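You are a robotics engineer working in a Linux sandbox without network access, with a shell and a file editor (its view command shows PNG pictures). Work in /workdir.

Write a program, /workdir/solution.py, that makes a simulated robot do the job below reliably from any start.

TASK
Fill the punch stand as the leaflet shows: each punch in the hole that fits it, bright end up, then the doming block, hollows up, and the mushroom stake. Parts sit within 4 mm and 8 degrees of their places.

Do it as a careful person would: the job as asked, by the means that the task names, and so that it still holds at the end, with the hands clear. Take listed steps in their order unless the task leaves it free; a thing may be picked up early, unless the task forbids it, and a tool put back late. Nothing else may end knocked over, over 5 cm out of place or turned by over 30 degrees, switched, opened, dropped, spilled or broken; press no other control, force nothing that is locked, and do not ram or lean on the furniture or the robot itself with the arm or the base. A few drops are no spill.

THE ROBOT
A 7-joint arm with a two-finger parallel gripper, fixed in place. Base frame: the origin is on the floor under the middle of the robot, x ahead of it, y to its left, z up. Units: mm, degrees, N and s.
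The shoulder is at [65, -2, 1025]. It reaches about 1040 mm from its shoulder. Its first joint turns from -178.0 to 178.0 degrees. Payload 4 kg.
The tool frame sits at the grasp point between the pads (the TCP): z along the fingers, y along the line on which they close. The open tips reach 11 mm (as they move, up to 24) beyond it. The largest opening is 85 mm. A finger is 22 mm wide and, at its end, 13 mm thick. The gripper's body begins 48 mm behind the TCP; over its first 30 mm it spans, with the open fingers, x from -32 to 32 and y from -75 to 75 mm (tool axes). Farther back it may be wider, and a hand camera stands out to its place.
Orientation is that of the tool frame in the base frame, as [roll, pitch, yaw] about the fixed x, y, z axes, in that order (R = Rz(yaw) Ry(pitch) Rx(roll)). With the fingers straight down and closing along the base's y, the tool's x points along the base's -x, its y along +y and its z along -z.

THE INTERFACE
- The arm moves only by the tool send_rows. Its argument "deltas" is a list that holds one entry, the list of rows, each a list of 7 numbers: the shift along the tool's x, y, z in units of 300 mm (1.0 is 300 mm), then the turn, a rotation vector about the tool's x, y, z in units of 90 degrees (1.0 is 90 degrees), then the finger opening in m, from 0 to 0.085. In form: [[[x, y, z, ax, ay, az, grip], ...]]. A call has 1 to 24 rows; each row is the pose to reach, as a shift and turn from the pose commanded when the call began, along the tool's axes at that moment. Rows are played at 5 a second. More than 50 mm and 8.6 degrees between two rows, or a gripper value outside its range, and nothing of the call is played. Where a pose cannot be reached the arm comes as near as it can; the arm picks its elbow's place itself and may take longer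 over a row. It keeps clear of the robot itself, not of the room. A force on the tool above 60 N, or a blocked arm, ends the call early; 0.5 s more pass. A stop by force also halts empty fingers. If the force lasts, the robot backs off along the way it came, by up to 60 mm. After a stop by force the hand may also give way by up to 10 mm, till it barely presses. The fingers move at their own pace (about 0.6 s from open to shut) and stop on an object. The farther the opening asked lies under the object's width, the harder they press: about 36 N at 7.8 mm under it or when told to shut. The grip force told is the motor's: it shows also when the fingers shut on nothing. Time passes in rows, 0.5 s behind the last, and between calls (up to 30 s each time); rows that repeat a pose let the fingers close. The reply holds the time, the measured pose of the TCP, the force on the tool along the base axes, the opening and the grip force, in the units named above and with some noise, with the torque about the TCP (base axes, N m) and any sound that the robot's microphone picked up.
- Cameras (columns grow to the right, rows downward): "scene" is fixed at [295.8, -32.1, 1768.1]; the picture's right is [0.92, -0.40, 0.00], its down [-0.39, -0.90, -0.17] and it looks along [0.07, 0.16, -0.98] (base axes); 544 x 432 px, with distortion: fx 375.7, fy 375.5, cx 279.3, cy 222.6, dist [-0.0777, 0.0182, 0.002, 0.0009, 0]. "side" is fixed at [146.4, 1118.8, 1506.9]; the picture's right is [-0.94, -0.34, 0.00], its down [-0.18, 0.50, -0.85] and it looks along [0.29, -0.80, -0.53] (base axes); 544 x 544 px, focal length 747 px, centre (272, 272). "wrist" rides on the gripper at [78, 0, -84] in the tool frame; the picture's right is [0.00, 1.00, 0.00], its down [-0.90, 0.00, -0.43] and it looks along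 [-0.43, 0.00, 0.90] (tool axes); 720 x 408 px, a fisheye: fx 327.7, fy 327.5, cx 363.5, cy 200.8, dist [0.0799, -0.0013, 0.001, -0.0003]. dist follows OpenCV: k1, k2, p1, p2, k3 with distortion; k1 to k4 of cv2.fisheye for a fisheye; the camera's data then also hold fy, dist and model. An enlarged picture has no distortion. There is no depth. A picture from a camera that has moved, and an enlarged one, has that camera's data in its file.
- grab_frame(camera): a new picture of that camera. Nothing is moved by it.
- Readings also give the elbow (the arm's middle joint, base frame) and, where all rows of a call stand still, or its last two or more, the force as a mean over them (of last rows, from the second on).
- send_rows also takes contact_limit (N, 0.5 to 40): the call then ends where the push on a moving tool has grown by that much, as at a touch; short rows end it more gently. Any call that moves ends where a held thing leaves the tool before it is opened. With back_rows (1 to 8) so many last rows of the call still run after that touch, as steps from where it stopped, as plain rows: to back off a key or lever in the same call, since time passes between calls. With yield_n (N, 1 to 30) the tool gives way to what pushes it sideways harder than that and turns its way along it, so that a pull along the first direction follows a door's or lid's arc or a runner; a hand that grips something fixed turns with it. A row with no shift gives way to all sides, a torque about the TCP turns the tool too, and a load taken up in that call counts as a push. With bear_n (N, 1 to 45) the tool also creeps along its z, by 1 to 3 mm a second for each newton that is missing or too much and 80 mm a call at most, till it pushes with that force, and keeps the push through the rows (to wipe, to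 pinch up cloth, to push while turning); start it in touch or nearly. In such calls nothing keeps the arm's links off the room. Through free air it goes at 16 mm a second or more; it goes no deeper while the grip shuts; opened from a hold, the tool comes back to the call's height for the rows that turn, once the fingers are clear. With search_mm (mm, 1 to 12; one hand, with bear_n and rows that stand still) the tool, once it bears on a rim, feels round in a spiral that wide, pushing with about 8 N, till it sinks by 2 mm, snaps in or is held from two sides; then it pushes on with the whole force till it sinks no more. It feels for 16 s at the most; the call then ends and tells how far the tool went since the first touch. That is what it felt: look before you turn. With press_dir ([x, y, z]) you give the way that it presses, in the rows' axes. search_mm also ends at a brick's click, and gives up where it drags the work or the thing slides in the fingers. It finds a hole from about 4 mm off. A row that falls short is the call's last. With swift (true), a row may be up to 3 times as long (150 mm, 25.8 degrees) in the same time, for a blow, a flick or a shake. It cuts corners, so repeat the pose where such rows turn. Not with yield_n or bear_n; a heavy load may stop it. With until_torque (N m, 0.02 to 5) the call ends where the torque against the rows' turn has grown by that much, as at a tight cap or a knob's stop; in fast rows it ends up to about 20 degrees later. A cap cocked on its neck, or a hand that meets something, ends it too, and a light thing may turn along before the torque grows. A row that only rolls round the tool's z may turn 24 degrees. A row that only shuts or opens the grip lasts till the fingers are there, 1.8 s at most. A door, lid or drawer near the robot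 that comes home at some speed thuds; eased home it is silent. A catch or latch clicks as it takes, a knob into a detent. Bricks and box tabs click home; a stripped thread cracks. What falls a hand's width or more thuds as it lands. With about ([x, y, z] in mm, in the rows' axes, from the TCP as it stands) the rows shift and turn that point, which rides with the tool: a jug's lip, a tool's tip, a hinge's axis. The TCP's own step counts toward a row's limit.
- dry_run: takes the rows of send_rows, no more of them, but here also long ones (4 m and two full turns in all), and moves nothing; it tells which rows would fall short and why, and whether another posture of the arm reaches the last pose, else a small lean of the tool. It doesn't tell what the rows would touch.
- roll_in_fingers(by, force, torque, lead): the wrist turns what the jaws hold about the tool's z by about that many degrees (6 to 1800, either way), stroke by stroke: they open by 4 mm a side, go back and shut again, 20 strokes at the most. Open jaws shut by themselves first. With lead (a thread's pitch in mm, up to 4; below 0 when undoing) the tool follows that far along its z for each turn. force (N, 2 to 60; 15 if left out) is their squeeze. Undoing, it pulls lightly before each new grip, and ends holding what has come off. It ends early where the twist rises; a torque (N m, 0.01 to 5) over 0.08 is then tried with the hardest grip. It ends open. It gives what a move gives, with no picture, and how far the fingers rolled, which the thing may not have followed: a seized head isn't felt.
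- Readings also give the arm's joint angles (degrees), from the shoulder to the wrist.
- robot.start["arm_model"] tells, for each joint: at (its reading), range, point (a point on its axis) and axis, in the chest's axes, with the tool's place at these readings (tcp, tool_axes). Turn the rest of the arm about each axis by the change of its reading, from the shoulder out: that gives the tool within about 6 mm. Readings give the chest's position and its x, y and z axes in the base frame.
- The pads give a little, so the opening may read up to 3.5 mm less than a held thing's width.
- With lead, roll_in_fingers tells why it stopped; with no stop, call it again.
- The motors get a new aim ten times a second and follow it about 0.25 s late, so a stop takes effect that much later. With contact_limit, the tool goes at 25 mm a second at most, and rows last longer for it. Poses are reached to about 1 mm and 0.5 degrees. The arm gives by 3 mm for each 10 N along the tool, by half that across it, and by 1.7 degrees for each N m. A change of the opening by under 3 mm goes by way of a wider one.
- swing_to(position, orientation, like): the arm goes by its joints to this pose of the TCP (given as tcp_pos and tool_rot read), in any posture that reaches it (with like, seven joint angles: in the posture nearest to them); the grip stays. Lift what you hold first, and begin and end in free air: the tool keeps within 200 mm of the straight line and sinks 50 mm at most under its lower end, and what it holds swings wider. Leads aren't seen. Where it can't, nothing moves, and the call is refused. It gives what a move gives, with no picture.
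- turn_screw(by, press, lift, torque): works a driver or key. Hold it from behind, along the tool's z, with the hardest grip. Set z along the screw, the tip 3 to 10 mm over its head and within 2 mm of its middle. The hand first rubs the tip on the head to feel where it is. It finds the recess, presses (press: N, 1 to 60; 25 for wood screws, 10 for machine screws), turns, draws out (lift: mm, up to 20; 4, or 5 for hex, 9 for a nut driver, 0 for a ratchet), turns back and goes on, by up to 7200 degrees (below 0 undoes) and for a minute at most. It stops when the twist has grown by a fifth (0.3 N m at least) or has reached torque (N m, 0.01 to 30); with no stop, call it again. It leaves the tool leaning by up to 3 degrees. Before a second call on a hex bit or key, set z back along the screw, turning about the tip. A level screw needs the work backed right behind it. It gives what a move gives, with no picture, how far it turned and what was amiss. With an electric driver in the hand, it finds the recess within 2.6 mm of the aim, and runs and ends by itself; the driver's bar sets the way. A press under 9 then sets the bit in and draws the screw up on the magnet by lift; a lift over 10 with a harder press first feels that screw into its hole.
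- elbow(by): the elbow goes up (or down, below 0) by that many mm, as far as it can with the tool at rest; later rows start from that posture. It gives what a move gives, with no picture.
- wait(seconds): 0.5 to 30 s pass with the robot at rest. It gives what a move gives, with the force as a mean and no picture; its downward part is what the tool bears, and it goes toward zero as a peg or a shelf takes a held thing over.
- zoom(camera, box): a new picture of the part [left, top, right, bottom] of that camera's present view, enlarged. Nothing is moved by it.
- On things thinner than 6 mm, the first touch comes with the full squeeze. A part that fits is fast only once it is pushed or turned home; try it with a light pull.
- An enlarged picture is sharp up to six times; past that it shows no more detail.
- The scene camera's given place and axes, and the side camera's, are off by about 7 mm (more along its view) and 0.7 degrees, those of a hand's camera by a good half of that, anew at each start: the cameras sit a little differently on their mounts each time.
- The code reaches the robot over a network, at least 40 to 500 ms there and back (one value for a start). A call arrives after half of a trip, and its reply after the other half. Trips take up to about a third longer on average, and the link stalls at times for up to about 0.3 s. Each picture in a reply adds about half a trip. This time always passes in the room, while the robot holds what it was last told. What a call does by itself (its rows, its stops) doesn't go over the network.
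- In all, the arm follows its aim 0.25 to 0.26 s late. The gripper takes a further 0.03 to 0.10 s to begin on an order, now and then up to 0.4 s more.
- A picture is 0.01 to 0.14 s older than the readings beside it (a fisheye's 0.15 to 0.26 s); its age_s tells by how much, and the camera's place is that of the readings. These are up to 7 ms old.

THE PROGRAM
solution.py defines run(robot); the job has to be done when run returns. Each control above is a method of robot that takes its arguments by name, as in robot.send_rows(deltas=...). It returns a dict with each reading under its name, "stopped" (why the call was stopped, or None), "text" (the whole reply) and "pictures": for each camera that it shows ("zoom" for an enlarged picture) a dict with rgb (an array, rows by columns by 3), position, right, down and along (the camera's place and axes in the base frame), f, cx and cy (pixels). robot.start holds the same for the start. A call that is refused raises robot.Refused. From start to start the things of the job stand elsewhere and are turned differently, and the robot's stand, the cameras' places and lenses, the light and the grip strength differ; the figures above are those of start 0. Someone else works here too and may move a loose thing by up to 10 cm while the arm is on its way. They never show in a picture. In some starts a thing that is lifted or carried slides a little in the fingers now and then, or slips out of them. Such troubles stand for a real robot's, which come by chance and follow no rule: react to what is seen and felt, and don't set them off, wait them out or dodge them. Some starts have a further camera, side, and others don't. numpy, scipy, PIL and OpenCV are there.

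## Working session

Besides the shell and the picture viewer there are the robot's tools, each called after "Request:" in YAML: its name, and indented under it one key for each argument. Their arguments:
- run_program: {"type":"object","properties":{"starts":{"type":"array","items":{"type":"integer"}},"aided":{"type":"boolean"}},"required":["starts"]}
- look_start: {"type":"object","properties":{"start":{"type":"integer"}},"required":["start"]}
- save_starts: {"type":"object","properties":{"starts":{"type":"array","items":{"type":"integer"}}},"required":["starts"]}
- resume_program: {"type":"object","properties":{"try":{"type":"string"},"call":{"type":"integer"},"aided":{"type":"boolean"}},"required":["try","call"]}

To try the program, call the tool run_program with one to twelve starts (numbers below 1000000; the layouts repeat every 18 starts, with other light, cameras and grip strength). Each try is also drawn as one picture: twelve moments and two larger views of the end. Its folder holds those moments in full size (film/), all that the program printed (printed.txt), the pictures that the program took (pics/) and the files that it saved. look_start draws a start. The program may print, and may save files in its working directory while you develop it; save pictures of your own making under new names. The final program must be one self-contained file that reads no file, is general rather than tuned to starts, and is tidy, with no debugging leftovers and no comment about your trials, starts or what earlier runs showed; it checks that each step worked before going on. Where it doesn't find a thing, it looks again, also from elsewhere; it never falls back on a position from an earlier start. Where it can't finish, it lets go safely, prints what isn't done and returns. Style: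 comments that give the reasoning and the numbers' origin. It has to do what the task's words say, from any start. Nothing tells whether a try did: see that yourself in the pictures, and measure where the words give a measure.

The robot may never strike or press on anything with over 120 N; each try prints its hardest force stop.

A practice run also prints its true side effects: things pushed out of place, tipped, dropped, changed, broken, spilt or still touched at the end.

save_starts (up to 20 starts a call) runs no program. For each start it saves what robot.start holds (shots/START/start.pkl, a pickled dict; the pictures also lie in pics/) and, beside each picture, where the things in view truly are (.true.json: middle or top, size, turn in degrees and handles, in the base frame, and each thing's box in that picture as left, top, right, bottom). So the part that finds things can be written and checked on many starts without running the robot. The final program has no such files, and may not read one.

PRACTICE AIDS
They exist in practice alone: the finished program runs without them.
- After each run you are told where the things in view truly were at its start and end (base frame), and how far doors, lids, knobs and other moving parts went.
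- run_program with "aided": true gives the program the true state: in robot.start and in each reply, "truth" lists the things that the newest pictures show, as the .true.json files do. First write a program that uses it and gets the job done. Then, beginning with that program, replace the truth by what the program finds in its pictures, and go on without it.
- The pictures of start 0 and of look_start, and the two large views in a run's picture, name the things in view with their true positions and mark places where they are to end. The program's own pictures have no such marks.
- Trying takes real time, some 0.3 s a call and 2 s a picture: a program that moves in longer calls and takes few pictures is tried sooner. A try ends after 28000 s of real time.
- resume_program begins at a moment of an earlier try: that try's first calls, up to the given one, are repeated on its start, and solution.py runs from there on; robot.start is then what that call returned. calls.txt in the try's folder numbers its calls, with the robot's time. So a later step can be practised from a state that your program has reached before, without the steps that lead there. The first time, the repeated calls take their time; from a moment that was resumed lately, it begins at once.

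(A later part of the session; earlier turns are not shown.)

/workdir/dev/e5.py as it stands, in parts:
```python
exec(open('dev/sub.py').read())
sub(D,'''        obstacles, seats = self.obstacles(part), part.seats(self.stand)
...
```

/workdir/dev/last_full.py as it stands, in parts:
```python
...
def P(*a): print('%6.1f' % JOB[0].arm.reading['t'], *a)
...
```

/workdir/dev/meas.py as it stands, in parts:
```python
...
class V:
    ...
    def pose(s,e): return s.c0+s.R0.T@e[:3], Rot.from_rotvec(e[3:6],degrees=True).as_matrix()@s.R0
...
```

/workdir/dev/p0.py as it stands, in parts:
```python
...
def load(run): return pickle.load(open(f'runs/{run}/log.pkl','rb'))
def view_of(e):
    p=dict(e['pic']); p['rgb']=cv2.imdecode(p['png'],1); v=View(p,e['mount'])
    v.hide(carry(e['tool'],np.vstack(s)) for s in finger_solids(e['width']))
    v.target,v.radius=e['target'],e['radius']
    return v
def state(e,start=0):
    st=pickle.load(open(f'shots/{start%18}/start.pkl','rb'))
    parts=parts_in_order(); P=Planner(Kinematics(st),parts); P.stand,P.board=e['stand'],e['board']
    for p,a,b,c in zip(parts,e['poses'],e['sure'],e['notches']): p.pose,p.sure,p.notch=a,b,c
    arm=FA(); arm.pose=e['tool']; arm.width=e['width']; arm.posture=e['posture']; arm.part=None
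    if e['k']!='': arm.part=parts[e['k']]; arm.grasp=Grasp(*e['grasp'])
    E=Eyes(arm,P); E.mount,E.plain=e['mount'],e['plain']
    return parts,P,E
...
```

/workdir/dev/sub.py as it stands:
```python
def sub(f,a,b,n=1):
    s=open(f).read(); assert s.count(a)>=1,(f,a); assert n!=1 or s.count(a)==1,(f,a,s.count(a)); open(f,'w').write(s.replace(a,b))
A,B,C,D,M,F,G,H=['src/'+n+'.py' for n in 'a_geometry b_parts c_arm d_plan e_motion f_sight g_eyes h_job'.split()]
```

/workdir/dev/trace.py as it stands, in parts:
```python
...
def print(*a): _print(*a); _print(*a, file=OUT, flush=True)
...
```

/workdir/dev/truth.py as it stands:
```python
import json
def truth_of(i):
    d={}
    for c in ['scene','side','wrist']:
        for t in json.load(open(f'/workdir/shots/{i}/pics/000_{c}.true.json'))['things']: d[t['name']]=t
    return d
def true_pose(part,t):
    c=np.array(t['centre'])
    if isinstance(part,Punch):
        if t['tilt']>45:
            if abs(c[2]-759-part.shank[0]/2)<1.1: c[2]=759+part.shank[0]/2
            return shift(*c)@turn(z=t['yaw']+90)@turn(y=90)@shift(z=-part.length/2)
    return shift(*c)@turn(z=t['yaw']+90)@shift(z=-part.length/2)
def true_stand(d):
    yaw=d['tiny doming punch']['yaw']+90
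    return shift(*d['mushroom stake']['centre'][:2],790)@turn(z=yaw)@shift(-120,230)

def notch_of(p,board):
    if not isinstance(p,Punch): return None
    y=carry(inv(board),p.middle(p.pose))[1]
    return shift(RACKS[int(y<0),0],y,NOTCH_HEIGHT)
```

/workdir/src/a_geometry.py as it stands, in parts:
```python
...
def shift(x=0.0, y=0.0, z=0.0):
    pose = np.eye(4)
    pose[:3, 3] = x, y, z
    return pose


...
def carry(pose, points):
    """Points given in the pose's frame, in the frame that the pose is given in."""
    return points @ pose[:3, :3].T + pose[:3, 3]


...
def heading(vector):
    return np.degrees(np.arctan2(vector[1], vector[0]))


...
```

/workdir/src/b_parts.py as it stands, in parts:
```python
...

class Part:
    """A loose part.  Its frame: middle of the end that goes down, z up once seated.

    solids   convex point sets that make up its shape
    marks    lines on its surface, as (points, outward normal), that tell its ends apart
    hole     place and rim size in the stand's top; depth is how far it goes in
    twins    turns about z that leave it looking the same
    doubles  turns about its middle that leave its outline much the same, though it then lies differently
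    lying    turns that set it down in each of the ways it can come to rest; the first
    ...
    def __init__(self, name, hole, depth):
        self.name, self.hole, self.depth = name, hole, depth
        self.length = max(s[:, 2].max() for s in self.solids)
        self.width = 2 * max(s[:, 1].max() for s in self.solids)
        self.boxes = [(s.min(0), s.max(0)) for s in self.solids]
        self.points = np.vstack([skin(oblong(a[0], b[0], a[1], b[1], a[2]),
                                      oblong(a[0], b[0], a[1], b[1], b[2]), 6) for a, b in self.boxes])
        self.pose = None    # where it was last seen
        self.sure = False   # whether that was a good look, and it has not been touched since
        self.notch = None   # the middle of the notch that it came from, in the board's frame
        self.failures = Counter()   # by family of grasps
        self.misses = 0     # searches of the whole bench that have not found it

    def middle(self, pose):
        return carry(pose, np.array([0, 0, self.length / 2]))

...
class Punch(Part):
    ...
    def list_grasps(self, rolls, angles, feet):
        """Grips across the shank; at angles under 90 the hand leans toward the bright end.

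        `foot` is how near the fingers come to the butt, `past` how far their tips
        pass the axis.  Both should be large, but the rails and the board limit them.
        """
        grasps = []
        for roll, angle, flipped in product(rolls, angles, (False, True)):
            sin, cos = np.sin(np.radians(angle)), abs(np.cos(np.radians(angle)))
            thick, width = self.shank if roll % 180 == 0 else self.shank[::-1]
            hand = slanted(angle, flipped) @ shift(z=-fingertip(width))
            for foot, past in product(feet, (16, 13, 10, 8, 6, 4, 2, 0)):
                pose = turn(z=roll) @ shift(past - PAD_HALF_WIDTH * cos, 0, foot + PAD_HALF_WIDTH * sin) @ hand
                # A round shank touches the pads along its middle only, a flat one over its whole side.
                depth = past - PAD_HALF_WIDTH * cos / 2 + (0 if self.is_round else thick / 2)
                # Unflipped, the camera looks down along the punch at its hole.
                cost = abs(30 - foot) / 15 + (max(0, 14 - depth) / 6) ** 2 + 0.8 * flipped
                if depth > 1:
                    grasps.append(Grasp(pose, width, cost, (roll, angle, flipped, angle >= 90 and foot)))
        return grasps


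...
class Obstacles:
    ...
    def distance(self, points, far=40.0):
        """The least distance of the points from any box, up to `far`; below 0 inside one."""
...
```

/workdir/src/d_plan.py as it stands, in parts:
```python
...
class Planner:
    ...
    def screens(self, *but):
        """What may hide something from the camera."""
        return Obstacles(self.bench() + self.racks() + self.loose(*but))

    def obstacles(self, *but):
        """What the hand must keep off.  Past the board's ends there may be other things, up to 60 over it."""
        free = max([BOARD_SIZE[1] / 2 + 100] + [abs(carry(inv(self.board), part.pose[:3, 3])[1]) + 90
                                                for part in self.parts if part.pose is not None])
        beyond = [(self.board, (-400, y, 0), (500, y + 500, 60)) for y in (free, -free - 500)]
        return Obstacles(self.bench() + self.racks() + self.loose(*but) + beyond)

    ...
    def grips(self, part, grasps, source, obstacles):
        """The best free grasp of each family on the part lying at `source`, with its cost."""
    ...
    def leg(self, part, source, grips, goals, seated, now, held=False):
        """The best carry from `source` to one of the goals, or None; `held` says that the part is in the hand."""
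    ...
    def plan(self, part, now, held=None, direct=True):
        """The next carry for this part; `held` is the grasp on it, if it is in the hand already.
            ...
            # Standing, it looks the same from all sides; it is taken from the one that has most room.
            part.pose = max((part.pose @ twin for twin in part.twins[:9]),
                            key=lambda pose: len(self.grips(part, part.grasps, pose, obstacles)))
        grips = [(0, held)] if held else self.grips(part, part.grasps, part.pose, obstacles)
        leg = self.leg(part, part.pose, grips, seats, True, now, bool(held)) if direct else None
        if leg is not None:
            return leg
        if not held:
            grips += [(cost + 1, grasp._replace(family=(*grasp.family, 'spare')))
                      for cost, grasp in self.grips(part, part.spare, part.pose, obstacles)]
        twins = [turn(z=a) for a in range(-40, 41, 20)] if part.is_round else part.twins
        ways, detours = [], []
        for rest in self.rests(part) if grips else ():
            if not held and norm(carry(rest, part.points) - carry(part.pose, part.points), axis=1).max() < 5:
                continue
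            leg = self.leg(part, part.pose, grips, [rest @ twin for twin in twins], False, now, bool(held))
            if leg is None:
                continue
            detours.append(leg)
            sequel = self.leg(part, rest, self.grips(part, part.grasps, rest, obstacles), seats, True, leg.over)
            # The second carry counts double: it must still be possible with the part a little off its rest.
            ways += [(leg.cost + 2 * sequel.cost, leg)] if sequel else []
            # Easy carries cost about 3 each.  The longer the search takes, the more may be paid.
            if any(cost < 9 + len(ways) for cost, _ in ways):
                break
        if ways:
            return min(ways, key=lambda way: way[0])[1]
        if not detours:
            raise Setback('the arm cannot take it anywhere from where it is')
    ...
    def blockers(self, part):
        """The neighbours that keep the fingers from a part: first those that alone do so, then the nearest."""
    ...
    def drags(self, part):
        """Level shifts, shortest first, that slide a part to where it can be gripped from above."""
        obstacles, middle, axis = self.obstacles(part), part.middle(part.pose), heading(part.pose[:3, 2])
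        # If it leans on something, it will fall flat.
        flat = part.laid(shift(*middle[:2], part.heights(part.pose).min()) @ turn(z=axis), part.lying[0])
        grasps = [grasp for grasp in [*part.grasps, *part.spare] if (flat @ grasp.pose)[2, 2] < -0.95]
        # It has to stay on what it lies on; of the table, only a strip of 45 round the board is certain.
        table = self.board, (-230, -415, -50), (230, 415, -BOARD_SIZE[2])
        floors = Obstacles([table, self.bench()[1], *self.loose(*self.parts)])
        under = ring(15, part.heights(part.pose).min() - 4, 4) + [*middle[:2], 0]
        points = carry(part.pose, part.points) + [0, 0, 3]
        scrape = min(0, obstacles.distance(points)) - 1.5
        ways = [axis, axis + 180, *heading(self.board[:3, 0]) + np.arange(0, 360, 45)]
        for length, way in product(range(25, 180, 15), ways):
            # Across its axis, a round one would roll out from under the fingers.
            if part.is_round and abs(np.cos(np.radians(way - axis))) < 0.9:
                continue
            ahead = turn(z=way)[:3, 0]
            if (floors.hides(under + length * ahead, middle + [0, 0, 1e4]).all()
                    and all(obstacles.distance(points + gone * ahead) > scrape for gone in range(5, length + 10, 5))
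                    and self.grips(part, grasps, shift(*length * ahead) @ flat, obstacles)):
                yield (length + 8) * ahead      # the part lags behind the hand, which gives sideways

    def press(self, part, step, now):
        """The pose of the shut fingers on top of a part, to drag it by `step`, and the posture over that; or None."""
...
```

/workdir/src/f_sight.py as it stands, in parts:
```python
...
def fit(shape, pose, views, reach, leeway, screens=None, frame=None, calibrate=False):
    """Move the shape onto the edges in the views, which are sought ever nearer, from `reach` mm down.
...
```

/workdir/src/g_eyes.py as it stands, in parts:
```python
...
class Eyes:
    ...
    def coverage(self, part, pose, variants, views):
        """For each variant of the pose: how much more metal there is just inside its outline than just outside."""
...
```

```bash
cd /workdir && cat dev/m1.py dev/m4.py dev/m10.py; for s in 13 16; do echo == $s; cut -c1-190 runs/028_start$s/trace.txt | grep -v "^          \(tiny\|small\|medium\|big\|narrow\|wide\|slim\|broad\|doming\|mush\).*NOT FOUND\|FINAL\|stop send\|confirm.* ok\|lifted\|lowered True\|stand ok\|bench\|grasp #" | sed -n '1,42p'; done
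```

```text
exec(open('dev/p0.py').read())
ims=[]
for a in sys.argv[1:]:
    run,k,t0=a.split(':'); L=load(run); name=parts_in_order()[int(k)].name; t0=float(t0)
    c=next(np.array(t['centre']) for e in L if e['t']>t0 for t in e['truth'] or [] if t['name']==name)
    n=next(i for i,e in enumerate(L) if e['t']>t0 and 'target' in e and e['tag']=='inspect' and L[i+1]['tag']=='inspect' and np.allclose(e['target'],L[i+1]['target']) and norm(e['target'][:2]-c[:2])<110)
    print(run,name,n,L[n]['t'],[t for t in L[n]['truth'] if t['name']==name], carry(inv(L[-1]['board']),c))
    col=[]
    for i in (n,n+1):
        v=view_of(L[i]); im=np.ascontiguousarray(v.image[...,::-1].clip(0,255).astype(np.uint8)); p=v.project(c); r=int(85*v.focal/norm(v.camera[:3,3]-c))
        col.append(cv2.resize(cv2.getRectSubPix(im,(2*r,2*r),(float(p[0]),float(p[1]))),(320,320)))
    ims.append(np.vstack(col))
cv2.imwrite('/tmp/m.png',np.hstack(ims))
exec(open('dev/p0.py').read())
for run,n,k,st in (('025_start9',90,7,9),('025_start14',76,0,14),('025_start14',76,7,14)):
    e=load(run)[n]; parts,P,E=state(e,st); p=parts[k]; t=time.time()
    print(run,p.name,carry(inv(P.board),p.middle(p.pose)),P.board[:3,:3].T@p.pose[:3,2])
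    for i,step in enumerate(P.drags(p)):
        r=P.press(p,step,e['posture'])
        print('  ',P.board[:3,:3].T@step,r and (carry(inv(P.board),r[0][:3,3]),r[1]),round(time.time()-t,1))
        if i>2: break
exec(open('dev/p0.py').read())
L=load('025_start6')
for n in range(60,130):
    e=L[n]
    if e['tag']=='inspect' and L[n+1]['tag']=='inspect' and np.allclose(e['target'],L[n+1]['target']) and e['t']>1083:
        parts,P,E=state(e,6); p=parts[9]; vs=[view_of(e),view_of(L[n+1])]; c=np.array([633,-25,800])
        if norm(e['target'][:2]-c[:2])>170: continue
        t=time.time(); r=E.recognise([vs],[p]); print(n,norm(e['target'][:2]-c[:2]),r and (p.sure,p.middle(p.pose)-c,np.degrees(np.arccos(p.pose[2,2]))),time.time()-t)
        if r and p.sure:
            leg=P.plan(p,e['posture']); print(leg.grasp.family,leg.seated,P.lift(p,p.pose))
== 13
 111.2 recognise #9 [396.5 457.  765.4] 1848 fits 67 s
          tiny doming  [(133, 0.91, 116), (133, 0.91, 116)] at [403.2 383.6 764.9] board [-47.8 181.5  19.5] axis [ 1. -0. -0.] sure True err [ 0.2 -0.4  0.9] tilt 90 yaw -90.0
          small doming [(143, 0.91, 125), (143, 0.91, 125)] at [ 388.8 -126.3  765.2] board [ -64.5 -328.3   19.8] axis [-1.  0.  0.] sure True err [-0.2 -0.3  0.2] tilt 90 yaw 90.0
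          medium domin [(149, 0.9, 128), (148, 0.9, 127)] at [407.3 527.3 767.5] board [-43.  325.2  22.1] axis [ 1. -0.  0.] sure True err [ 0.3 -0.7  0.5] tilt 90 yaw -90.0
          big doming p [(155, 0.88, 138), (155, 0.88, 138)] at [389.  -30.5 768.7] board [ -63.9 -232.5   23.3] axis [-1.  0.  0.] sure True err [ 0.   0.5 -0.3] tilt 90 yaw 90.0
          narrow liner [(192, 0.94, 119), (192, 0.94, 119)] at [394.5 480.7 764.2] board [-56.  278.7  18.8] axis [-1.  0.  0.] sure True err [ 0.5 -0.3  1.2] tilt 90 yaw 90.0
          wide liner [(229, 0.92, 139), (228, 0.92, 138)] at [402.1  19.6 765.5] board [ -50.5 -182.5   20.1] axis [ 1. -0. -0.] sure True err [0.1 0.6 0.5] tilt 90 yaw -90.0
          slim planish [(240, 0.97, 140), (239, 0.97, 139)] at [399.7 -76.8 762.3] board [ -53.4 -278.8   16.9] axis [ 1. -0.  0.] sure True err [-0.3  0.2  0.3] tilt 90 yaw -90.0
          broad planis [(240, 0.91, 135), (240, 0.91, 135)] at [402.  432.7 764.4] board [-48.7 230.6  19. ] axis [ 1. -0. -0.] sure True err [ 0.  -0.3  1.4] tilt 90 yaw -90.0
 150.6 recognise #11 [568.3 -24.3 770.4] 130 fits 8 s
          mushroom sta [(125, 0.94, 108), (125, 0.94, 108)] at [546.8 -28.  791.7] board [  93.9 -230.7   46.3] axis [-0.  0.  1.] sure True err [-0.2  0.   0.7] tilt 0 yaw -90.0
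 179.3 recognise #13 [461.2 593.7 770.4] 400 fits 14 s
          doming block [(259, 0.94, 211), (259, 0.94, 211)] at [459.6 598.8 743. ] board [  9.6 396.4  -2.5] axis [ 0. -0.  1.] sure True err [ 0.6 -0.2 -0. ] tilt 0 yaw 5.0
 179.3 PLAN tiny doming punch seat (0, 72, False, False) tip [ 9.6 34.5] cost 0.6 short 6.0 [ 42.  51.   5.  70. -16.  75. -32.] [  74.   62.    8.   91.   60.   78. -151.] 1 s
 224.3 INJECT tiny doming punch at [423.3 358.2 862.6] board [-27.8 156.1 117.2] axis [ 0.9 -0.2  0.3] sure False err [ 20
 227.7   ! Slip send_rows it slipped out of the fingers since 224.3 [419.0, 362.1, 876.2] [ 52.  44.   6.  75.   2.  72. -61.] [] 
tiny doming punch: it slipped out of the fingers
 253.7 recognise #16 [423.3 358.1 770.4] 88 fits 3 s
          tiny doming  [(118, 0.91, 96), (118, 0.91, 95)] at [423.5 354.7 751.2] board [-27.6 152.5   5.8] axis [ 1.  -0.3  0. ] sure True err [-0.5 -0.3  0.2] tilt 89 yaw -105.0
tiny doming punch: the arm cannot take it anywhere from where it is
 312.1 recognise #20 [423.5 354.7 770.4] 12 fits 0 s
          tiny doming  [(130, 0.92, 113), (130, 0.92, 113)] at [424.1 354.4 751.4] board [-27.  152.2   6. ] axis [ 1.  -0.3  0. ] sure True err [ 0.1 -0.6  0.4] tilt 89 yaw -105.0
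tiny doming punch: the arm cannot take it anywhere from where it is
 312.1 PLAN small doming punch seat (0, 72, True, False) tip [ 9.6 34.5] cost 1.4 short 6.0 [-82.  53. -84. 138.  84.  48. -58.] [-25.  75. -43.  77. -20.  75. -53.] 0 s
 341.6 INJECT small doming punch at [ 390.4 -128.2  815.2] board [ -62.9 -330.2   69.8] axis [-1. -0. -0.] sure False err [
 345.0   ! Slip send_rows it slipped out of the fingers since 341.6 [390.8, -127.4, 829.3] [-77.  50. -78. 139.  93.  45. -64.] [] 
small doming punch: it slipped out of the fingers
 374.6 recognise #23 [ 390.5 -128.3  770.4] 6 fits 0 s
          small doming [(142, 0.92, 122), (142, 0.92, 122)] at [ 391.4 -126.2  766.3] board [ -61.9 -328.2   20.9] axis [-1. -0.  0.] sure True err [ 0.4 -0.2  1.3] tilt 90 yaw 90.0
 374.6 PLAN small doming punch seat (0, 72, True, False) tip [ 9.6 36.5] cost 1.3 short 4.0 [  7.  23.  49. 141. -76.  29. 108.] [ -6.  66.  -5.  78. -49.  91. -32.] 0 s
 425.3 PLAN medium doming punch seat (0, 68, False, False) tip [11.9 32.2] cost 0.5 short 10.0 [ 48.  72.   1.  24. -17.  99. -48.] [-11.  64.  -4.  79. -44.  91. 150.] 0 s
 482.6 PLAN big doming punch REST (0, 90, False, 30) tip [16. 41.] cost 0.0 short 0.0 [  10.   24.   20.  124.  -14.   34. -159.] [  8.  29.  18. 126. -19.  27.  25.] 1 s
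 576.1 recognise #33 [407.  -30.4 770.4] 4 fits 0 s
          big doming p [(151, 0.89, 137), (151, 0.89, 137)] at [406.6 -28.4 769.7] board [ -46.3 -230.5   24.3] axis [ 1.  0. -0.] sure True err [-0.4 -0.4  0.7] tilt 90 yaw -89.0
 576.1 PLAN big doming punch seat (0, 72, False, False) tip [12.6 38.5] cost 0.1 short 2.0 [-11.  37. -12. 101.   9.  61.  -4.] [-32.  57.  -7. 113. 113. -70. -12.] 1 s
 624.7 PLAN narrow liner seat (0, 35, False, False) tip [ 1.  32.3] cost 0.7 short 4.0 [86. 54. -1. 99. 76. 59. 31.] [  56.   29.   -4.  125.   80.   32. -132.] 1 s
 660.7 INJECT narrow liner at [403.8 428.4 845.8] board [-47.  226.4 100.4] axis [-0.8  0.5  0.3] sure False err [  9
 664.1   ! Slip send_rows it slipped out of the fingers since 660.7 [393.7, 425.3, 856.7] [ 76.  43.  -2. 108.  79.  51. -16.] [] 
narrow liner: it slipped out of the fingers
 683.2 recognise #39 [403.5 428.7 770.4] 170 fits 6 s
          narrow liner [(211, 0.94, 130), (211, 0.94, 130)] at [418.5 453.2 770.3] board [-32.2 251.1  24.9] axis [-1.   0.2  0. ] sure True err [-0.5 -0.8  1.3] tilt 90 yaw 77.0
 683.2 PLAN narrow liner seat (0, 50, False, False) tip [-5.1 28.4] cost 4.0 short 10.0 [  78.   73.    8.   39. -146.  -97.  -79.] [ 62.  39. -10. 132. -78. -54.  14.] 1 s
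== 16
  83.9 recognise #9 [497.  306.3 763.9] 2000 fits 74 s
          tiny doming  [(135, 0.92, 118), (135, 0.92, 118)] at [503.  233.5 763.5] board [-48.4 182.2  19.6] axis [ 1. -0. -0.] sure True err [ 0.  -0.5 -0.5] tilt 90 yaw -90.0
          small doming [(142, 0.9, 126), (142, 0.9, 126)] at [ 488.5 -276.9  764.6] board [ -64.7 -328.2   20.7] axis [-1.  0. -0.] sure True err [-0.5 -0.9 -0.4] tilt 90 yaw 90.0
          medium domin [(157, 0.91, 139), (157, 0.91, 139)] at [507.2 377.4 766. ] board [-43.7 326.1  22.1] axis [ 1. -0. -0.] sure True err [ 0.2 -0.6 -1. ] tilt 90 yaw -90.0
          big doming p [(150, 0.86, 135), (150, 0.86, 135)] at [ 488.9 -181.4  767.8] board [ -64.  -232.6   23.9] axis [-1.  0.  0.] sure True err [-0.1 -0.4 -1.2] tilt 90 yaw 90.0
          narrow liner [(194, 0.95, 122), (193, 0.95, 122)] at [494.6 330.9 762.7] board [-56.5 279.6  18.8] axis [-1.  0.  0.] sure True err [ 0.6 -0.1 -0.3] tilt 90 yaw 90.0
          wide liner [(223, 0.91, 133), (223, 0.91, 133)] at [ 502.  -131.3  764.4] board [ -50.7 -182.6   20.5] axis [ 1. -0. -0.] sure True err [-0.  -0.3 -0.6] tilt 90 yaw -90.0
          slim planish [(238, 0.97, 140), (238, 0.97, 140)] at [ 499.4 -227.6  761.7] board [ -53.6 -278.9   17.7] axis [ 1. -0.  0.] sure True err [-0.6 -0.6 -0.3] tilt 90 yaw -90.0
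          broad planis [(249, 0.93, 136), (249, 0.93, 136)] at [501.9 282.7 762.8] board [-49.3 231.4  18.9] axis [ 1. -0. -0.] sure True err [-0.1 -0.3 -0.2] tilt 90 yaw -90.0
 127.3 recognise #11 [734.9 347.3 768.9] 624 fits 26 s
          doming block [(256, 0.91, 227), (256, 0.91, 227)] at [720.2 342.9 756.6] board [169.1 290.8  12.7] axis [ 0. -0.  1.] sure True err [ 0.2 -0.1 -1.4] tilt 0 yaw -94.0
 166.2 recognise #13 [ 647.9 -178.2  768.9] 18 fits 0 s
          mushroom sta [(132, 0.95, 111), (132, 0.95, 111)] at [ 647.3 -178.2  790.5] board [  94.5 -230.    46.5] axis [0. 0. 1.] sure True err [ 0.3 -0.2 -0.5] tilt 0 yaw -90.0
 166.2 PLAN tiny doming punch seat (0, 72, False, False) tip [12.6 34.5] cost 0.4 short 6.0 [ 28.  52.  10.  68. -15.  78. -15.] [  56.   64.   13.   85.   57.   75. -146.] 1 s
 190.7 INJECT tiny doming punch at [504.2 234.2 802.8] board [-47.2 182.9  58.9] axis [ 1. -0.  0.] sure False err [ 1.2  
 194.0   ! Slip send_rows it slipped out of the fingers since 190.7 [503.7, 234.1, 813.6] [ 29.  51.  11.  74. -16.  72. -14.] [] 
tiny doming punch: it slipped out of the fingers
 223.3 recognise #16 [504.2 234.2 768.9] 12 fits 0 s
          tiny doming  [(124, 0.9, 111), (124, 0.9, 111)] at [504.1 233.5 763.1] board [-47.3 182.3  19.2] axis [ 1.  0. -0.] sure True err [ 0.1 -0.5 -0.9] tilt 90 yaw -90.0
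 223.3 PLAN tiny doming punch seat (0, 72, False, False) tip [ 9.6 34.5] cost 0.6 short 6.0 [ 28.  52.  11.  68. -15.  78. -14.] [  56.   64.   13.   85.   57.   76. -146.] 1 s
 268.9 PLAN small doming punch seat (0, 64, False, False) tip [11.2 31.9] cost 0.5 short 8.0 [-35.  33.  16. 118. 110. -29. 109.] [-30.  52.  -8. 114.  94. -58. -16.] 1 s
 327.6 PLAN medium doming punch seat (0, 72, False, False) tip [ 9.6 34.5] cost 0.6 short 6.0 [ 33.  63.  -3.  44.  -8.  89. -33.] [-35.  64.  -7.  85. -58.  80. 149.] 0 s
 371.4 INJECT medium doming punch at [567.   61.7 908.9] board [ 15.   10.2 165. ] axis [0.2 0.  1. ] sure False err [  60. 
 374.7   ! Slip send_rows it slipped out of the fingers since 371.4 [565.3, 48.1, 905.1] [-33.  58. -12.  83. -52.  83. 130.] [] 
medium doming punch: it slipped out of the fingers
 400.6 recognise #25 [567.1  61.7 768.9] 62 fits 2 s
 419.4 recognise #27 [507.2 377.4 768.9] 78 fits 3 s
 431.5 recognise #29 [651.8 141.8 768.9] 54 fits 2 s
 441.9 recognise #31 [652.4 -38.2 768.9] 62 fits 2 s
 464.1 recognise #33 [461.8 141.1 768.9] 52 fits 2 s
 490.7 recognise #35 [462.4 -38.9 768.9] 56 fits 3 s
 505.2 recognise #37 [651.1 321.8 768.9] 72 fits 4 s
 518.1 recognise #39 [461.1 321.1 768.9] 78 fits 3 s
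 542.9 recognise #41 [ 653.  -218.2  768.9] 60 fits 3 s
 565.1 recognise #43 [ 463.  -218.9  768.9] 84 fits 3 s
 619.8 recognise #47 [821.3 272.4 768.9] 52 fits 2 s
 641.9 recognise #49 [311.3 270.6 768.9] 68 fits 3 s
 660.1 recognise #51 [ 822.8 -167.6  768.9] 36 fits 1 s
 675.7 recognise #53 [ 312.8 -169.4  768.9] 52 fits 2 s
 691.5 recognise #55 [650.5 501.8 768.9] 52 fits 2 s
 703.3 recognise #57 [460.5 501.1 768.9] 38 fits 2 s
 727.2 recognise #59 [820.7 452.4 768.9] 28 fits 1 s
```

```bash
cd /workdir && python3 - <<'EOF'
exec(open('dev/sub.py').read())
sub(B if False else A if 'class Part' in open(A).read() else B,'''        self.name, self.hole, self.depth = name, hole, depth
''','''        self.name, self.hole, self.depth = name, hole, depth
        self.spare = [grasp._replace(cost=grasp.cost + 1, family=(*grasp.family, 'spare')) for grasp in self.spare]
''')
sub(D,'''            grips += [(cost + 1, grasp._replace(family=(*grasp.family, 'spare')))
                      for cost, grasp in self.grips(part, part.spare, part.pose, obstacles)]
''','''            grips += self.grips(part, part.spare, part.pose, obstacles)
''')
sub(B,'''                if depth > 1:
''','''                if depth > 1 and (foot > -10 or angle <= 90):
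''')
sub(D,'''        scrape = min(0, obstacles.distance(points)) - 1.5
        ways = [axis, axis + 180, *heading(self.board[:3, 0]) + np.arange(0, 360, 45)]
        for length, way in product(range(25, 180, 15), ways):
''','''        touch = min(0, obstacles.distance(points))
        ways = [axis, axis + 180, *heading(self.board[:3, 0]) + np.arange(0, 360, 45)]
        # If no way is free, its ends may scrape along something: it swings round under the fingers.
        for scrape, length, way in product((touch - 1.5, touch - 6), range(25, 180, 15), ways):
''')
EOF
grep -n "foot" src/b_parts.py
cat > dev/m4.py <<'EOF'
exec(open('dev/p0.py').read())
for a in sys.argv[1:]:
    run,t0,k=a.split(':'); L=load(run); k=int(k); st=int(run.split('start')[1])
    e=next(e for e in L if e['t']>float(t0) and e['sure'][k]); parts,P,E=state(e,st); p=parts[k]; t=time.time()
    print(run,p.name,carry(inv(P.board),p.middle(p.pose)),P.board[:3,:3].T@p.pose[:3,2])
    try: leg=P.plan(p,e['posture']); print(' plan',leg.grasp.family,leg.grasp.cost,leg.seated)
    except Setback as x: print(' ',x,[o.name for o in P.blockers(p)])
    for i,step in enumerate(P.drags(p)):
        r=P.press(p,step,e['posture'])
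        print('  ',P.board[:3,:3].T@step,r and (carry(inv(P.board),r[0][:3,3]),r[1]),round(time.time()-t,1))
        if i>2: break
EOF
export OMP_NUM_THREADS=1 OPENBLAS_NUM_THREADS=1
python3 dev/m4.py 028_start13:260:0; for s in 0 8 12; do echo == $s; grep -n -B3 -m3 "met something\|did not get hold\|DRAG" runs/028_start$s/trace.txt | cut -c1-200 | head -16; done
```

```text
99:        `foot` is how near the fingers come to the butt, `past` how far their tips
107:            for foot, past in product(feet, (16, 13, 10, 8, 6, 4, 2, 0)):
108:                pose = turn(z=roll) @ shift(past - PAD_HALF_WIDTH * cos, 0, foot + PAD_HALF_WIDTH * sin) @ hand
112:                cost = abs(30 - foot) / 15 + (max(0, 14 - depth) / 6) ** 2 + 0.8 * flipped
113:                if depth > 1 and (foot > -10 or angle <= 90):
114:                    grasps.append(Grasp(pose, width, cost, (roll, angle, flipped, angle >= 90 and foot)))
028_start13 tiny doming punch [-27.6 152.5   5.8] [ 1.  -0.3  0. ]
  the arm cannot take it anywhere from where it is []
   [118.  -34.5  -0. ] None 0.7
   [132.4 -38.8  -0. ] None 0.9
   [146.8 -43.   -0. ] None 1.1
   [161.2 -47.2  -0. ] None 1.3
== 0
227-          slim planish [(223, 0.96, 131), (221, 0.95, 131)] at [451.1 360.3 765.9] board [-50.  258.1  21.4] axis [ 1.  0. -0.] sure True err [ 0.1  0.3 -0.1] tilt 90 yaw -89.0
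228-2108.1 PLAN slim planisher REST (0, 140, False, -10, 'spare') tip [-4.4 -2.9] cost 5.9 short 0.0 [ 75.  44. -10. 124. -91. -56.  16.] [ 70.  45.  -6. 132. -78. -54.   5.] 2 s
229-2128.7   confirm #155 ok 0.94 79 [-0.3 -0.5 -0.1] [-0.   0.4  0. ] err [ 0.1  0.3 -0.1] tilt 90 yaw -89.0
230:slim planisher: the fingers did not get hold of it
--
233-          slim planish [(213, 0.92, 129), (211, 0.92, 128)] at [451.  360.2 764.5] board [-50.2 258.   19.9] axis [ 1.  0. -0.] sure True err [-0.   0.2 -1.5] tilt 90 yaw -89.0
234-2160.2 PLAN slim planisher REST (0, 140, False, -10, 'spare') tip [-4.4 -2.9] cost 5.9 short 0.0 [ 76.  44. -10. 124. -91. -56.  16.] [ 69.  45.  -6. 131. -77. -53.   6.] 2 s
235-2179.1   confirm #158 ok 0.94 80 [-1.3 -0.4  0.6] [0.1 0.2 0. ] err [-0.   0.2 -1.5] tilt 90 yaw -89.0
236:slim planisher: the fingers did not get hold of it
--
239-          slim planish [(210, 0.95, 120), (210, 0.92, 124)] at [450.9 360.3 764.7] board [-50.3 258.1  20.2] axis [ 1.  0. -0.] sure True err [-0.1  0.3 -1.3] tilt 90 yaw -89.0
240-2207.2 PLAN slim planisher REST (0, 140, False, -10, 'spare') tip [-4.4 -2.9] cost 5.9 short 0.0 [ 76.  44.  -9. 124. -91. -56.  16.] [ 73.  46.  -5. 122. -86. -52.  16.] 2 s
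241-2226.4   confirm #161 ok 0.94 79 [-1.1 -0.3  0.4] [0.  0.3 0.1] err [-0.1  0.3 -1.3] tilt 90 yaw -89.0
242:slim planisher: the fingers did not get hold of it
== 8
66- 510.6 PLAN narrow liner seat (0, 72, False, False) tip [ 0.6 38.5] cost 1.6 short 2.0 [ 26.  42.   7. 106.  87. -29.  57.] [ 25.  58. -16. 130. -36. -86.   7.] 0 s
67- 520.1   confirm #37 ok 0.93 80 [-0.2 -0.6  0.4] [-0.3 -0.   0.1] err [ 0.9 -0.5 -0.5] tilt 90 yaw 90.0
68- 526.7   stop send_rows stopped in row 7: the force on the tool changed by as much as was asked; the commanded pose now lies on the ro [592.0, 365.4, 788.7] F [-0.7, 0.6, 0.7] 
69:narrow liner: the fingers met something
--
72- 550.3 PLAN narrow liner seat (0, 72, True, False) tip [ 2.6 38.5] cost 1.7 short 2.0 [  21.   42.   -1.  105.   91.  -22. -125.] [ 29.  57. -11. 129. 144.  82.   4.] 0 s
73- 560.7   confirm #40 ok 0.95 91 [ 0.1  0.1 -0.3] [ 0.1  0.3 -0.1] err [ 0.7 -0.6  0.2] tilt 90 yaw 90.0
74- 567.4   stop send_rows stopped in row 7: the force on the tool changed by as much as was asked; the commanded pose now lies on the ro [591.7, 366.8, 787.7] F [-0.3, 0.4, 0.5] 
75:narrow liner: the fingers met something
--
91-wide liner: it slipped out of the fingers
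92- 690.8 recognise #47 [609.2 -55.2 769.1] 170 fits 6 s
93-          wide liner [(234, 0.96, 143), (234, 0.96, 143)] at [607.4 -37.5 750.7] board [ -45.1 -139.4    6.6] axis [1. 0. 0.] sure True err [ 0.4  0.5 -0.3] tilt 90 yaw 91.0
94: 724.4 DRAG at [607.4 -37.5 750.7] board [ -45.1 -139.4    6.6] axis [1. 0. 0.] sure True err [ 0.4  0.5 -0.3] tilt 90 yaw 91.0 by [-63.   -1.3  -0. ]
== 12
59- 500.7 PLAN big doming punch seat (0, 72, False, False) tip [ 4.6 40.5] cost 1.6 short 0.0 [  4.  37.  17. 101. 155. -28.  26.] [-28.  59.   6.  99.  96. -79. -22.] 0 s
60- 512.7   confirm #34 ok 0.94 86 [ 0.5 -0.9  0.9] [ 0.1 -0.2  0.1] err [ 0.1 -1.4 -0.6] tilt 88 yaw 87.0
61- 518.0   stop send_rows stopped in row 7: the force on the tool changed by as much as was asked; the commanded pose now lies on the ro [620.8, -65.3, 780.0] F [0.5, -0.4, 1.1] 
62:big doming punch: the fingers met something
--
65- 538.2 PLAN big doming punch seat (0, 68, False, False) tip [ 1.9 40.2] cost 2.8 short 0.0 [  9.  36.  24. 107. 137. -24.  44.] [-27.  57.   8.  99.  97. -76. -25.] 0 s
66- 548.7   confirm #37 ok 0.94 83 [-0.2 -0.7  0.8] [ 0.2 -0.3  0.1] err [ 0.  -1.1 -1.2] tilt 88 yaw 87.0
67- 556.5   stop send_rows stopped in row 7: the force on the tool changed by as much as was asked; the commanded pose now lies on the ro [619.2, -64.4, 780.6] F [0.3, 0.1, 0.5] 
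68:big doming punch: the fingers met something
--
70-          big doming p [(152, 0.89, 131), (152, 0.89, 131)] at [619.5 -64.6 756.8] board [  17.4 -165.8   12.6] axis [-1.  0.  0.] sure True err [-0.5 -1.6 -0.2] tilt 88 yaw 87.0
71- 581.5 PLAN big doming punch seat (0, 68, True, False) tip [ 3.9 40.2] cost 2.6 short 0.0 [  5.  36.  19. 107. -37.  22.  39.] [-26.  64.   6.  75. -66.  89. -36.] 0 s
72- 597.1   confirm #40 ok 0.94 86 [-0.3 -0.1 -0.8] [0.  0.3 0. ] err [-0.5 -1.6 -0.2] tilt 88 yaw 87.0
73:big doming punch: the fingers met something
```

```bash
cd /workdir && sed -i 's/        print(.  .,P.board\[:3,:3\].T@step,r and/        if r: print("  ",P.board[:3,:3].T@step,r and/; s/if i>2: break/if i>40: break/' dev/m4.py && export OMP_NUM_THREADS=1 OPENBLAS_NUM_THREADS=1 && python3 dev/m4.py 028_start13:260:0 028_start0:2108:6 028_start8:691:5 028_start8:505:4 028_start12:500:3 | cut -c1-150; sed -n 195,228p runs/028_start0/trace.txt | cut -c1-200
```

```text
028_start13 tiny doming punch [-27.6 152.5   5.8] [ 1.  -0.3  0. ]
  the arm cannot take it anywhere from where it is []
   [-63.   0.   0.] (array([-21.5, 146.6,  37.3]), array([  47.8,   39.1,    7.6,   90.4,   -6.1,   50.9, -127.9])) 2.3
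   [-78.   0.   0.] (array([-21.5, 146.6,  37.3]), array([  47.8,   39.1,    7.6,   90.4,   -6.1,   50.9, -127.9])) 2.7
   [-93.   0.   0.] (array([-21.5, 146.6,  37.3]), array([  47.8,   39.1,    7.6,   90.4,   -6.1,   50.9, -127.9])) 3.2
   [108.  -0.  -0.] (array([-19.3, 154.2,  37.3]), array([ 49.4,  39.8,   9.5,  89. ,  -7.7,  51.8, -82.2])) 3.5
   [-108.    0.    0.] (array([-21.5, 146.6,  37.3]), array([  47.8,   39.1,    7.6,   90.4,   -6.1,   50.9, -127.9])) 3.7
   [123.  -0.  -0.] (array([-19.3, 154.2,  37.3]), array([ 49.4,  39.8,   9.5,  89. ,  -7.7,  51.8, -82.2])) 4.2
   [-123.    0.    0.] (array([-21.5, 146.6,  37.3]), array([  47.8,   39.1,    7.6,   90.4,   -6.1,   50.9, -127.9])) 4.3
   [138.  -0.  -0.] (array([-19.3, 154.2,  37.3]), array([ 49.4,  39.8,   9.5,  89. ,  -7.7,  51.8, -82.2])) 4.8
   [-138.    0.    0.] (array([-21.5, 146.6,  37.3]), array([  47.8,   39.1,    7.6,   90.4,   -6.1,   50.9, -127.9])) 5.0
   [153.  -0.  -0.] (array([-19.3, 154.2,  37.3]), array([ 49.4,  39.8,   9.5,  89. ,  -7.7,  51.8, -82.2])) 5.4
   [168.  -0.  -0.] (array([-19.3, 154.2,  37.3]), array([ 49.4,  39.8,   9.5,  89. ,  -7.7,  51.8, -82.2])) 5.7
   [183.  -0.  -0.] (array([-19.3, 154.2,  37.3]), array([ 49.4,  39.8,   9.5,  89. ,  -7.7,  51.8, -82.2])) 6.0
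028_start0 slim planisher [-50.3 258.4  20.2] [ 1.  0. -0.]
  the arm cannot take it anywhere from where it is []
028_start8 wide liner [ -45.1 -139.4    6.6] [1. 0. 0.]
  the arm cannot take it anywhere from where it is []
   [-48.  -1.  -0.] (array([ -70.1, -139.9,   37.3]), array([  7.3,  41.6,  19.4,  87.4, -15.8,  53.8, -72.9])) 0.6
   [-48.  -0.  -0.] (array([ -70.1, -139.9,   37.3]), array([  7.3,  41.6,  19.4,  87.4, -15.8,  53.8, -72.9])) 0.7
   [-63.   -1.3  -0. ] (array([ -70.1, -139.9,   37.3]), array([  7.3,  41.6,  19.4,  87.4, -15.8,  53.8, -72.9])) 0.8
   [-63.  -0.  -0.] (array([ -70.1, -139.9,   37.3]), array([  7.3,  41.6,  19.4,  87.4, -15.8,  53.8, -72.9])) 0.9
   [-78.   -1.6  -0. ] (array([ -70.1, -139.9,   37.3]), array([  7.3,  41.6,  19.4,  87.4, -15.8,  53.8, -72.9])) 1.0
   [-78.  -0.  -0.] (array([ -70.1, -139.9,   37.3]), array([  7.3,  41.6,  19.4,  87.4, -15.8,  53.8, -72.9])) 1.1
   [-93.   -1.9  -0. ] (array([ -70.1, -139.9,   37.3]), array([  7.3,  41.6,  19.4,  87.4, -15.8,  53.8, -72.9])) 1.2
   [-93.  -0.  -0.] (array([ -70.1, -139.9,   37.3]), array([  7.3,  41.6,  19.4,  87.4, -15.8,  53.8, -72.9])) 1.3
   [-108.    -2.2   -0. ] (array([ -70.1, -139.9,   37.3]), array([  7.3,  41.6,  19.4,  87.4, -15.8,  53.8, -72.9])) 1.4
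   [-108.   -0.   -0.] (array([ -70.1, -139.9,   37.3]), array([  7.3,  41.6,  19.4,  87.4, -15.8,  53.8, -72.9])) 1.5
   [123.    2.5   0. ] (array([ -40.1, -139.3,   37.3]), array([  8.3,  45.2,  22.1,  80.5, -18.5,  57.9, 108. ])) 1.6
   [-123.    -2.5   -0. ] (array([ -70.1, -139.9,   37.3]), array([  7.3,  41.6,  19.4,  87.4, -15.8,  53.8, -72.9])) 1.7
   [123.   0.   0.] (array([ -40.1, -139.3,   37.3]), array([  8.3,  45.2,  22.1,  80.5, -18.5,  57.9, 108. ])) 1.7
   [-123.   -0.   -0.] (array([ -70.1, -139.9,   37.3]), array([  7.3,  41.6,  19.4,  87.4, -15.8,  53.8, -72.9])) 1.8
   [138.    2.8   0. ] (array([ -40.1, -139.3,   37.3]), array([  8.3,  45.2,  22.1,  80.5, -18.5,  57.9, 108. ])) 1.9
   [138.   0.   0.] (array([ -40.1, -139.3,   37.3]), array([  8.3,  45.2,  22.1,  80.5, -18.5,  57.9, 108. ])) 2.0
   [153.    3.1   0. ] (array([ -40.1, -139.3,   37.3]), array([  8.3,  45.2,  22.1,  80.5, -18.5,  57.9, 108. ])) 2.1
   [153.   0.   0.] (array([ -40.1, -139.3,   37.3]), array([  8.3,  45.2,  22.1,  80.5, -18.5,  57.9, 108. ])) 2.2
   [168.    3.4   0. ] (array([ -40.1, -139.3,   37.3]), array([ 14.5,  47.2,  33.9,  80.8, -28.1,  60.5, 115. ])) 2.3
   [168.   0.   0.] (array([ -40.1, -139.3,   37.3]), array([ 14.9,  47.4,  34.9,  80.9, -28.9,  60.8, 115.6])) 2.4
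   [183.    3.7   0. ] (array([ -55.1, -139.6,   37.3]), array([ 14.9,  45.5,  33.8,  84.4, -27.7,  58.6, 115.7])) 2.6
   [183.   0.   0.] (array([ -55.1, -139.6,   37.3]), array([ 15.5,  45.7,  34.9,  84.4, -28.7,  58.9, 116.4])) 2.7
   [-48.  -1.  -0.] (array([ -70.1, -139.9,   37.3]), array([  7.3,  41.6,  19.4,  87.4, -15.8,  53.8, -72.9])) 3.1
   [-48.  -0.  -0.] (array([ -70.1, -139.9,   37.3]), array([  7.3,  41.6,  19.4,  87.4, -15.8,  53.8, -72.9])) 3.2
   [-63.   -1.3  -0. ] (array([ -70.1, -139.9,   37.3]), array([  7.3,  41.6,  19.4,  87.4, -15.8,  53.8, -72.9])) 3.7
   [-63.  -0.  -0.] (array([ -70.1, -139.9,   37.3]), array([  7.3,  41.6,  19.4,  87.4, -15.8,  53.8, -72.9])) 3.8
   [-78.   -1.6  -0. ] (array([ -70.1, -139.9,   37.3]), array([  7.3,  41.6,  19.4,  87.4, -15.8,  53.8, -72.9])) 4.9
   [-78.  -0.  -0.] (array([ -70.1, -139.9,   37.3]), array([  7.3,  41.6,  19.4,  87.4, -15.8,  53.8, -72.9])) 5.0
   [-93.   -1.9  -0. ] (array([ -70.1, -139.9,   37.3]), array([  7.3,  41.6,  19.4,  87.4, -15.8,  53.8, -72.9])) 6.1
   [-93.  -0.  -0.] (array([ -70.1, -139.9,   37.3]), array([  7.3,  41.6,  19.4,  87.4, -15.8,  53.8, -72.9])) 6.2
   [-108.    -2.2   -0. ] (array([ -70.1, -139.9,   37.3]), array([  7.3,  41.6,  19.4,  87.4, -15.8,  53.8, -72.9])) 7.3
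   [-108.   -0.   -0.] (array([ -70.1, -139.9,   37.3]), array([  7.3,  41.6,  19.4,  87.4, -15.8,  53.8, -72.9])) 7.4
028_start8 narrow liner [-24.6  90.4  61.5] [-0.  0.  1.]
 plan (270, 28, False, False) 0.05109195388684335 True
028_start12 big doming punch [ 22.1 -85.2  68.1] [0. 0. 1.]
 plan (0, 64, False, False) 0.004693193231658742 True
          medium domin [(71, 0.81, 49), (71, 0.81, 47)] NOT FOUND
          wide liner [(169, 0.94, 101), (168, 0.93, 101)] at [ 445.5 -202.5  769.2] board [ -57.  -304.7   24.7] axis [ 1. -0. -0.] sure True err [ 0.5 -0.5  0.2] tilt 90 yaw -1.0
1789.9 PLAN wide liner seat (270, 50, False, False) tip [-7.1 38.4] cost 3.4 short 10.0 [-12.  64.  17.  51.  -0. 103.  24.] [-11.  43.   8. 109. -59.  66. 152.] 1 s
1807.9   confirm #140 ok 0.94 70 [-0.1  0.1 -0.2] [ 1.5  0.  -0. ] err [ 0.5 -0.5  0.2] tilt 90 yaw -1.0
1820.1   lifted w 12.5 of 13 [-1.1  0.   0.1] [ 0. -0. -0.]
1838.8   grasp #141 86 q0 0.80 q1 0.81 best 0.82 [ 0.3 -0.3 -0.4] [-0.1  0.2 -0.6] w 12.5 err [ 0.1 -0.1 -0.6] t -> err [ 0.4 -0.  -1.2] tilt 0 yaw 90.0
1838.8   stand ok 0.96 144 [ 0.4 -0.1  0. ]
1846.0   lowered True short 12.0 left [ 0.4  0.2 12.2] F [0.3, 1.2, -0.7]
1852.5   confirm #143 ok 0.87 44 [-1.2 -0.2  0.2] [ 0.3 -0.1  0. ] err [-1.  -0.3 -0.5] tilt 0 yaw 90.0
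1852.5 PLAN slim planisher REST (0, 60, False, False, 'spare') tip [ 0.5 37.5] cost 1.6 short 4.0 [-24.  56. -21.  70.  25.  88.  -2.] [-27.  41. -17. 117. 101.  25.  57.] 18 s
1887.8   confirm #144 ok 0.96 87 [ 0.9 -0.4 -1.4] [-0.   0.2  0.7] err [-0.4  0.1  0. ] tilt 90 yaw -90.0
1898.9   lifted w 15.7 of 16 [-1.1  0.  -0.5] [ 0.  -0.1 -0. ]
1909.3   grasp #145 1 q0 0.90 q1 0.90 best 0.90 [ 0.5 -0.4  0.4] [-0.2 -0.2 -0.2] w 15.7 err [-0.3  0.1 -0.5] t -> err [0.1 0.2 0. ] tilt 90 yaw 45.0
1913.3   lowered True short 4.0 left [0.2 0.4 4.2] F [0.4, -0.8, -0.5]
1939.3 recognise #146 [ 552.5 -217.6  769.6] 102 fits 3 s
          medium domin [(72, 0.71, 69), (72, 0.71, 69)] NOT FOUND
          slim planish [(161, 0.87, 76), (159, 0.87, 75)] at [ 552.4 -217.9  747.3] board [  49.9 -320.3    2.7] axis [-0.7  0.7  0. ] sure True err [ 0.4 -0.9 -0.7] tilt 90 yaw 45.0
1939.3 PLAN slim planisher REST (0, 90, False, 30) tip [ 0. 41.] cost 3.1 short 0.0 [-36.  46. -22.  83.  19.  55. 145.] [ 25.  55. -10.  67.   9.  59.  55.] 18 s
1966.6   confirm #148 ok 0.86 96 [-0.3 -0.7 -0.6] [ 0.1 -0.7  0.1] err [ 0.4 -0.9 -0.7] tilt 90 yaw 45.0
1975.2   lifted w 15.9 of 16 [ 0.4  0.  -0.2] [-0.  0. -0.]
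1979.2   ! Slip swing_to it slipped out of the fingers since 1977.1 [564.5, -107.1, 947.2] [-24.  32. -23.  85.  18.  62. 123.] [-21.  32. -21.  85.  17.  63. 121.] [562.9157373225416, -89.06036317262
slim planisher: it slipped out of the fingers
2003.5 recognise #149 [ 565.4 -108.1  769.6] 246 fits 8 s
          medium domin [(71, 0.66, 83), (69, 0.65, 83)] NOT FOUND
          slim planish [(145, 0.78, 106), (145, 0.78, 106)] at [ 534.9 -141.3  748.2] board [  32.5 -243.7    3.6] axis [-0.6  0.8 -0. ] sure True err [-0.1 -0.3  0.2] tilt 90 yaw 35.0
2003.5 PLAN slim planisher REST (0, 72, False, False) tip [-3.4 44.5] cost 4.4 short 4.0 [  5.  34.  11. 109.  21.  31. 112.] [ 38.  54.   5.  66. -15.  75. -29.] 13 s
2043.1   confirm #151 ok 0.92 94 [-0.1 -0.2  0.5] [-0.1 -0.5 -0.3] err [-0.1 -0.3  0.2] tilt 90 yaw 35.0
2055.8   lifted w 15.6 of 16 [-1.3  0.  -1. ] [-0.   0.2  0. ]
2072.4   grasp #152 1 q0 0.85 q1 0.85 best 0.85 [-0.3 -0.2 -0.4] [-0.1  1.2 -0.5] w 15.6 err [-0.7 -0.7 -0. ] t -> err [-1.1 -0.8 -0.3] tilt 90 yaw -91.0
2080.1   lowered True short 2.0 left [-1.  -0.4  2.2] F [0.5, -0.4, -1.9]
2108.1 recognise #153 [450.5 360.3 769.6] 104 fits 3 s
          medium domin [(52, 0.6, 65), (51, 0.59, 65)] NOT FOUND
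          slim planish [(223, 0.96, 131), (221, 0.95, 131)] at [451.1 360.3 765.9] board [-50.  258.1  21.4] axis [ 1.  0. -0.] sure True err [ 0.1  0.3 -0.1] tilt 90 yaw -89.0
2108.1 PLAN slim planisher REST (0, 140, False, -10, 'spare') tip [-4.4 -2.9] cost 5.9 short 0.0 [ 75.  44. -10. 124. -91. -56.  16.] [ 70.  45.  -6. 132. -78. -54.   5.] 2 s
```

```bash
cd /workdir && cat > /tmp/t.py <<'EOF'
exec(open('dev/p0.py').read())
L=load('028_start0'); e=next(e for e in L if e['t']>2108 and e['sure'][6]); parts,P,E=state(e,0)
for p in parts: print(p.name,p.sure,carry(inv(P.board),p.middle(p.pose)),P.board[:3,:3].T@p.pose[:3,2])
p=parts[6]; ob=P.obstacles(p)
print(len(P.grips(p,p.grasps,p.pose,ob)),len(P.grips(p,p.spare,p.pose,ob)))
EOF
export OMP_NUM_THREADS=1 OPENBLAS_NUM_THREADS=1; python3 /tmp/t.py
```

```text
tiny doming punch True [22.7 84.9 61.4] [0. 0. 1.]
small doming punch True [22.5 31.6 63. ] [0. 0. 1.]
medium doming punch False [-43.5 325.5  22.1] [ 1. -0. -0.]
big doming punch True [ 22.1 -85.8  68. ] [0. 0. 1.]
narrow liner True [-24.5  90.   61.5] [0. 0. 1.]
wide liner True [-24.6  39.5  64. ] [0. 0. 1.]
slim planisher True [-50.3 258.4  20.2] [ 1.  0. -0.]
broad planisher False [-49.4 230.8  17.2] [ 1. -0. -0.]
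doming block True [152.  296.5  12.9] [-0. -0.  1.]
mushroom stake True [  94.7 -230.5   46.4] [-0. -0.  1.]
0 0
```

```bash
cd /workdir && python3 - <<'EOF'
exec(open('dev/sub.py').read())
sub(D,'''            if leg is None:
                continue
            detours.append(leg)
            sequel = self.leg(part, rest, self.grips(part, part.grasps, rest, obstacles), seats, True, leg.over)
''','''            regrips = leg and self.grips(part, part.grasps, rest, obstacles)
            if not regrips:
                continue
            detours.append(leg)
            sequel = self.leg(part, rest, regrips, seats, True, leg.over)
''')
EOF
cat > /tmp/t.py <<'EOF'
exec(open('dev/p0.py').read())
L=load('028_start16')
for n in (25,29,31,33,35):
    e=L[n]; parts,P,E=state(e,16); p=parts[2]; vs=[view_of(e),view_of(L[n+1])]
    c=[t for t in e['truth']+L[n+1]['truth'] if t['name']==p.name]; 
    t=time.time()
    seated=np.array([o.pose[:3,3] for o in parts if o is not p])
    spots=np.array([P.stand@shift(x,y) for x in range(-86,90,4) for y in range(-116,120,4)])
    mid=P.stand.copy(); mid[:2,3]=vs[0].target[:2]
    sc=E.coverage(p,mid,spots,vs); o=np.argsort(-sc)[:4]
    print(n,c and c[0]['centre'],[(p.middle(spots[i]),round(sc[i],2)) for i in o],time.time()-t)
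    m=fit(p,spots[o[0]],vs,4,(5,5,5,6,6,9),P.screens(p)); print('   ',m.score,m.quality,m.support,p.middle(m.pose))
EOF
export OMP_NUM_THREADS=1 OPENBLAS_NUM_THREADS=1; python3 /tmp/t.py
```

```text
25 [571.0, 60.0, 836.0] [(array([569.1,  59.4, 834.9]), np.float32(1.67)), (array([573.1,  59.4, 834.9]), np.float32(1.58)), (array([569.1,  63.4, 834.9]), np.float32(1.1)), (array([569.1,  83.4, 834.8]), np.float32(0.81))] 0.04115462303161621
    86.31597909331322 0.8129951214177187 33.53995 [571.   59.5 834.9]
29 [571.0, 60.0, 836.0] [(array([577.1, 139.4, 834.8]), np.float32(0.56)), (array([577.1, 135.4, 834.8]), np.float32(0.54)), (array([585.1, 131.4, 834.8]), np.float32(0.45)), (array([585.1,  95.4, 834.8]), np.float32(0.39))] 0.034960031509399414
    -12.674933061003685 0.33694063661798407 32.76151 [576.7 140.9 836.5]
31 [571.0, 60.0, 836.0] [(array([569.1,  59.4, 834.9]), np.float32(0.52)), (array([573.1,  59.4, 834.9]), np.float32(0.44)), (array([577.1,  47.4, 834.9]), np.float32(0.43)), (array([565.1,  47.4, 834.9]), np.float32(0.42))] 0.03412008285522461
    84.99627669155598 0.8999780999387011 74.56059 [571.2  60.4 835.9]
33 [571.0, 60.0, 836.0] [(array([569.1,  59.4, 834.9]), np.float32(0.74)), (array([561.1,  91.4, 834.8]), np.float32(0.53)), (array([573.1,  83.4, 834.9]), np.float32(0.49)), (array([565.1,  87.4, 834.8]), np.float32(0.47))] 0.03439068794250488
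    56.6986945271492 0.9017583683001257 11.878893 [570.8  59.2 833.4]
35 [571.0, 60.0, 836.0] [(array([573.1,  59.4, 834.9]), np.float32(0.53)), (array([573.1,  55.4, 834.9]), np.float32(0.39)), (array([569.1,  55.4, 834.9]), np.float32(0.37)), (array([569.1,  59.4, 834.9]), np.float32(0.36))] 0.033368587493896484
    51.15994272232055 0.9329160700241724 0.0 [571.8  58.7 833.8]
```

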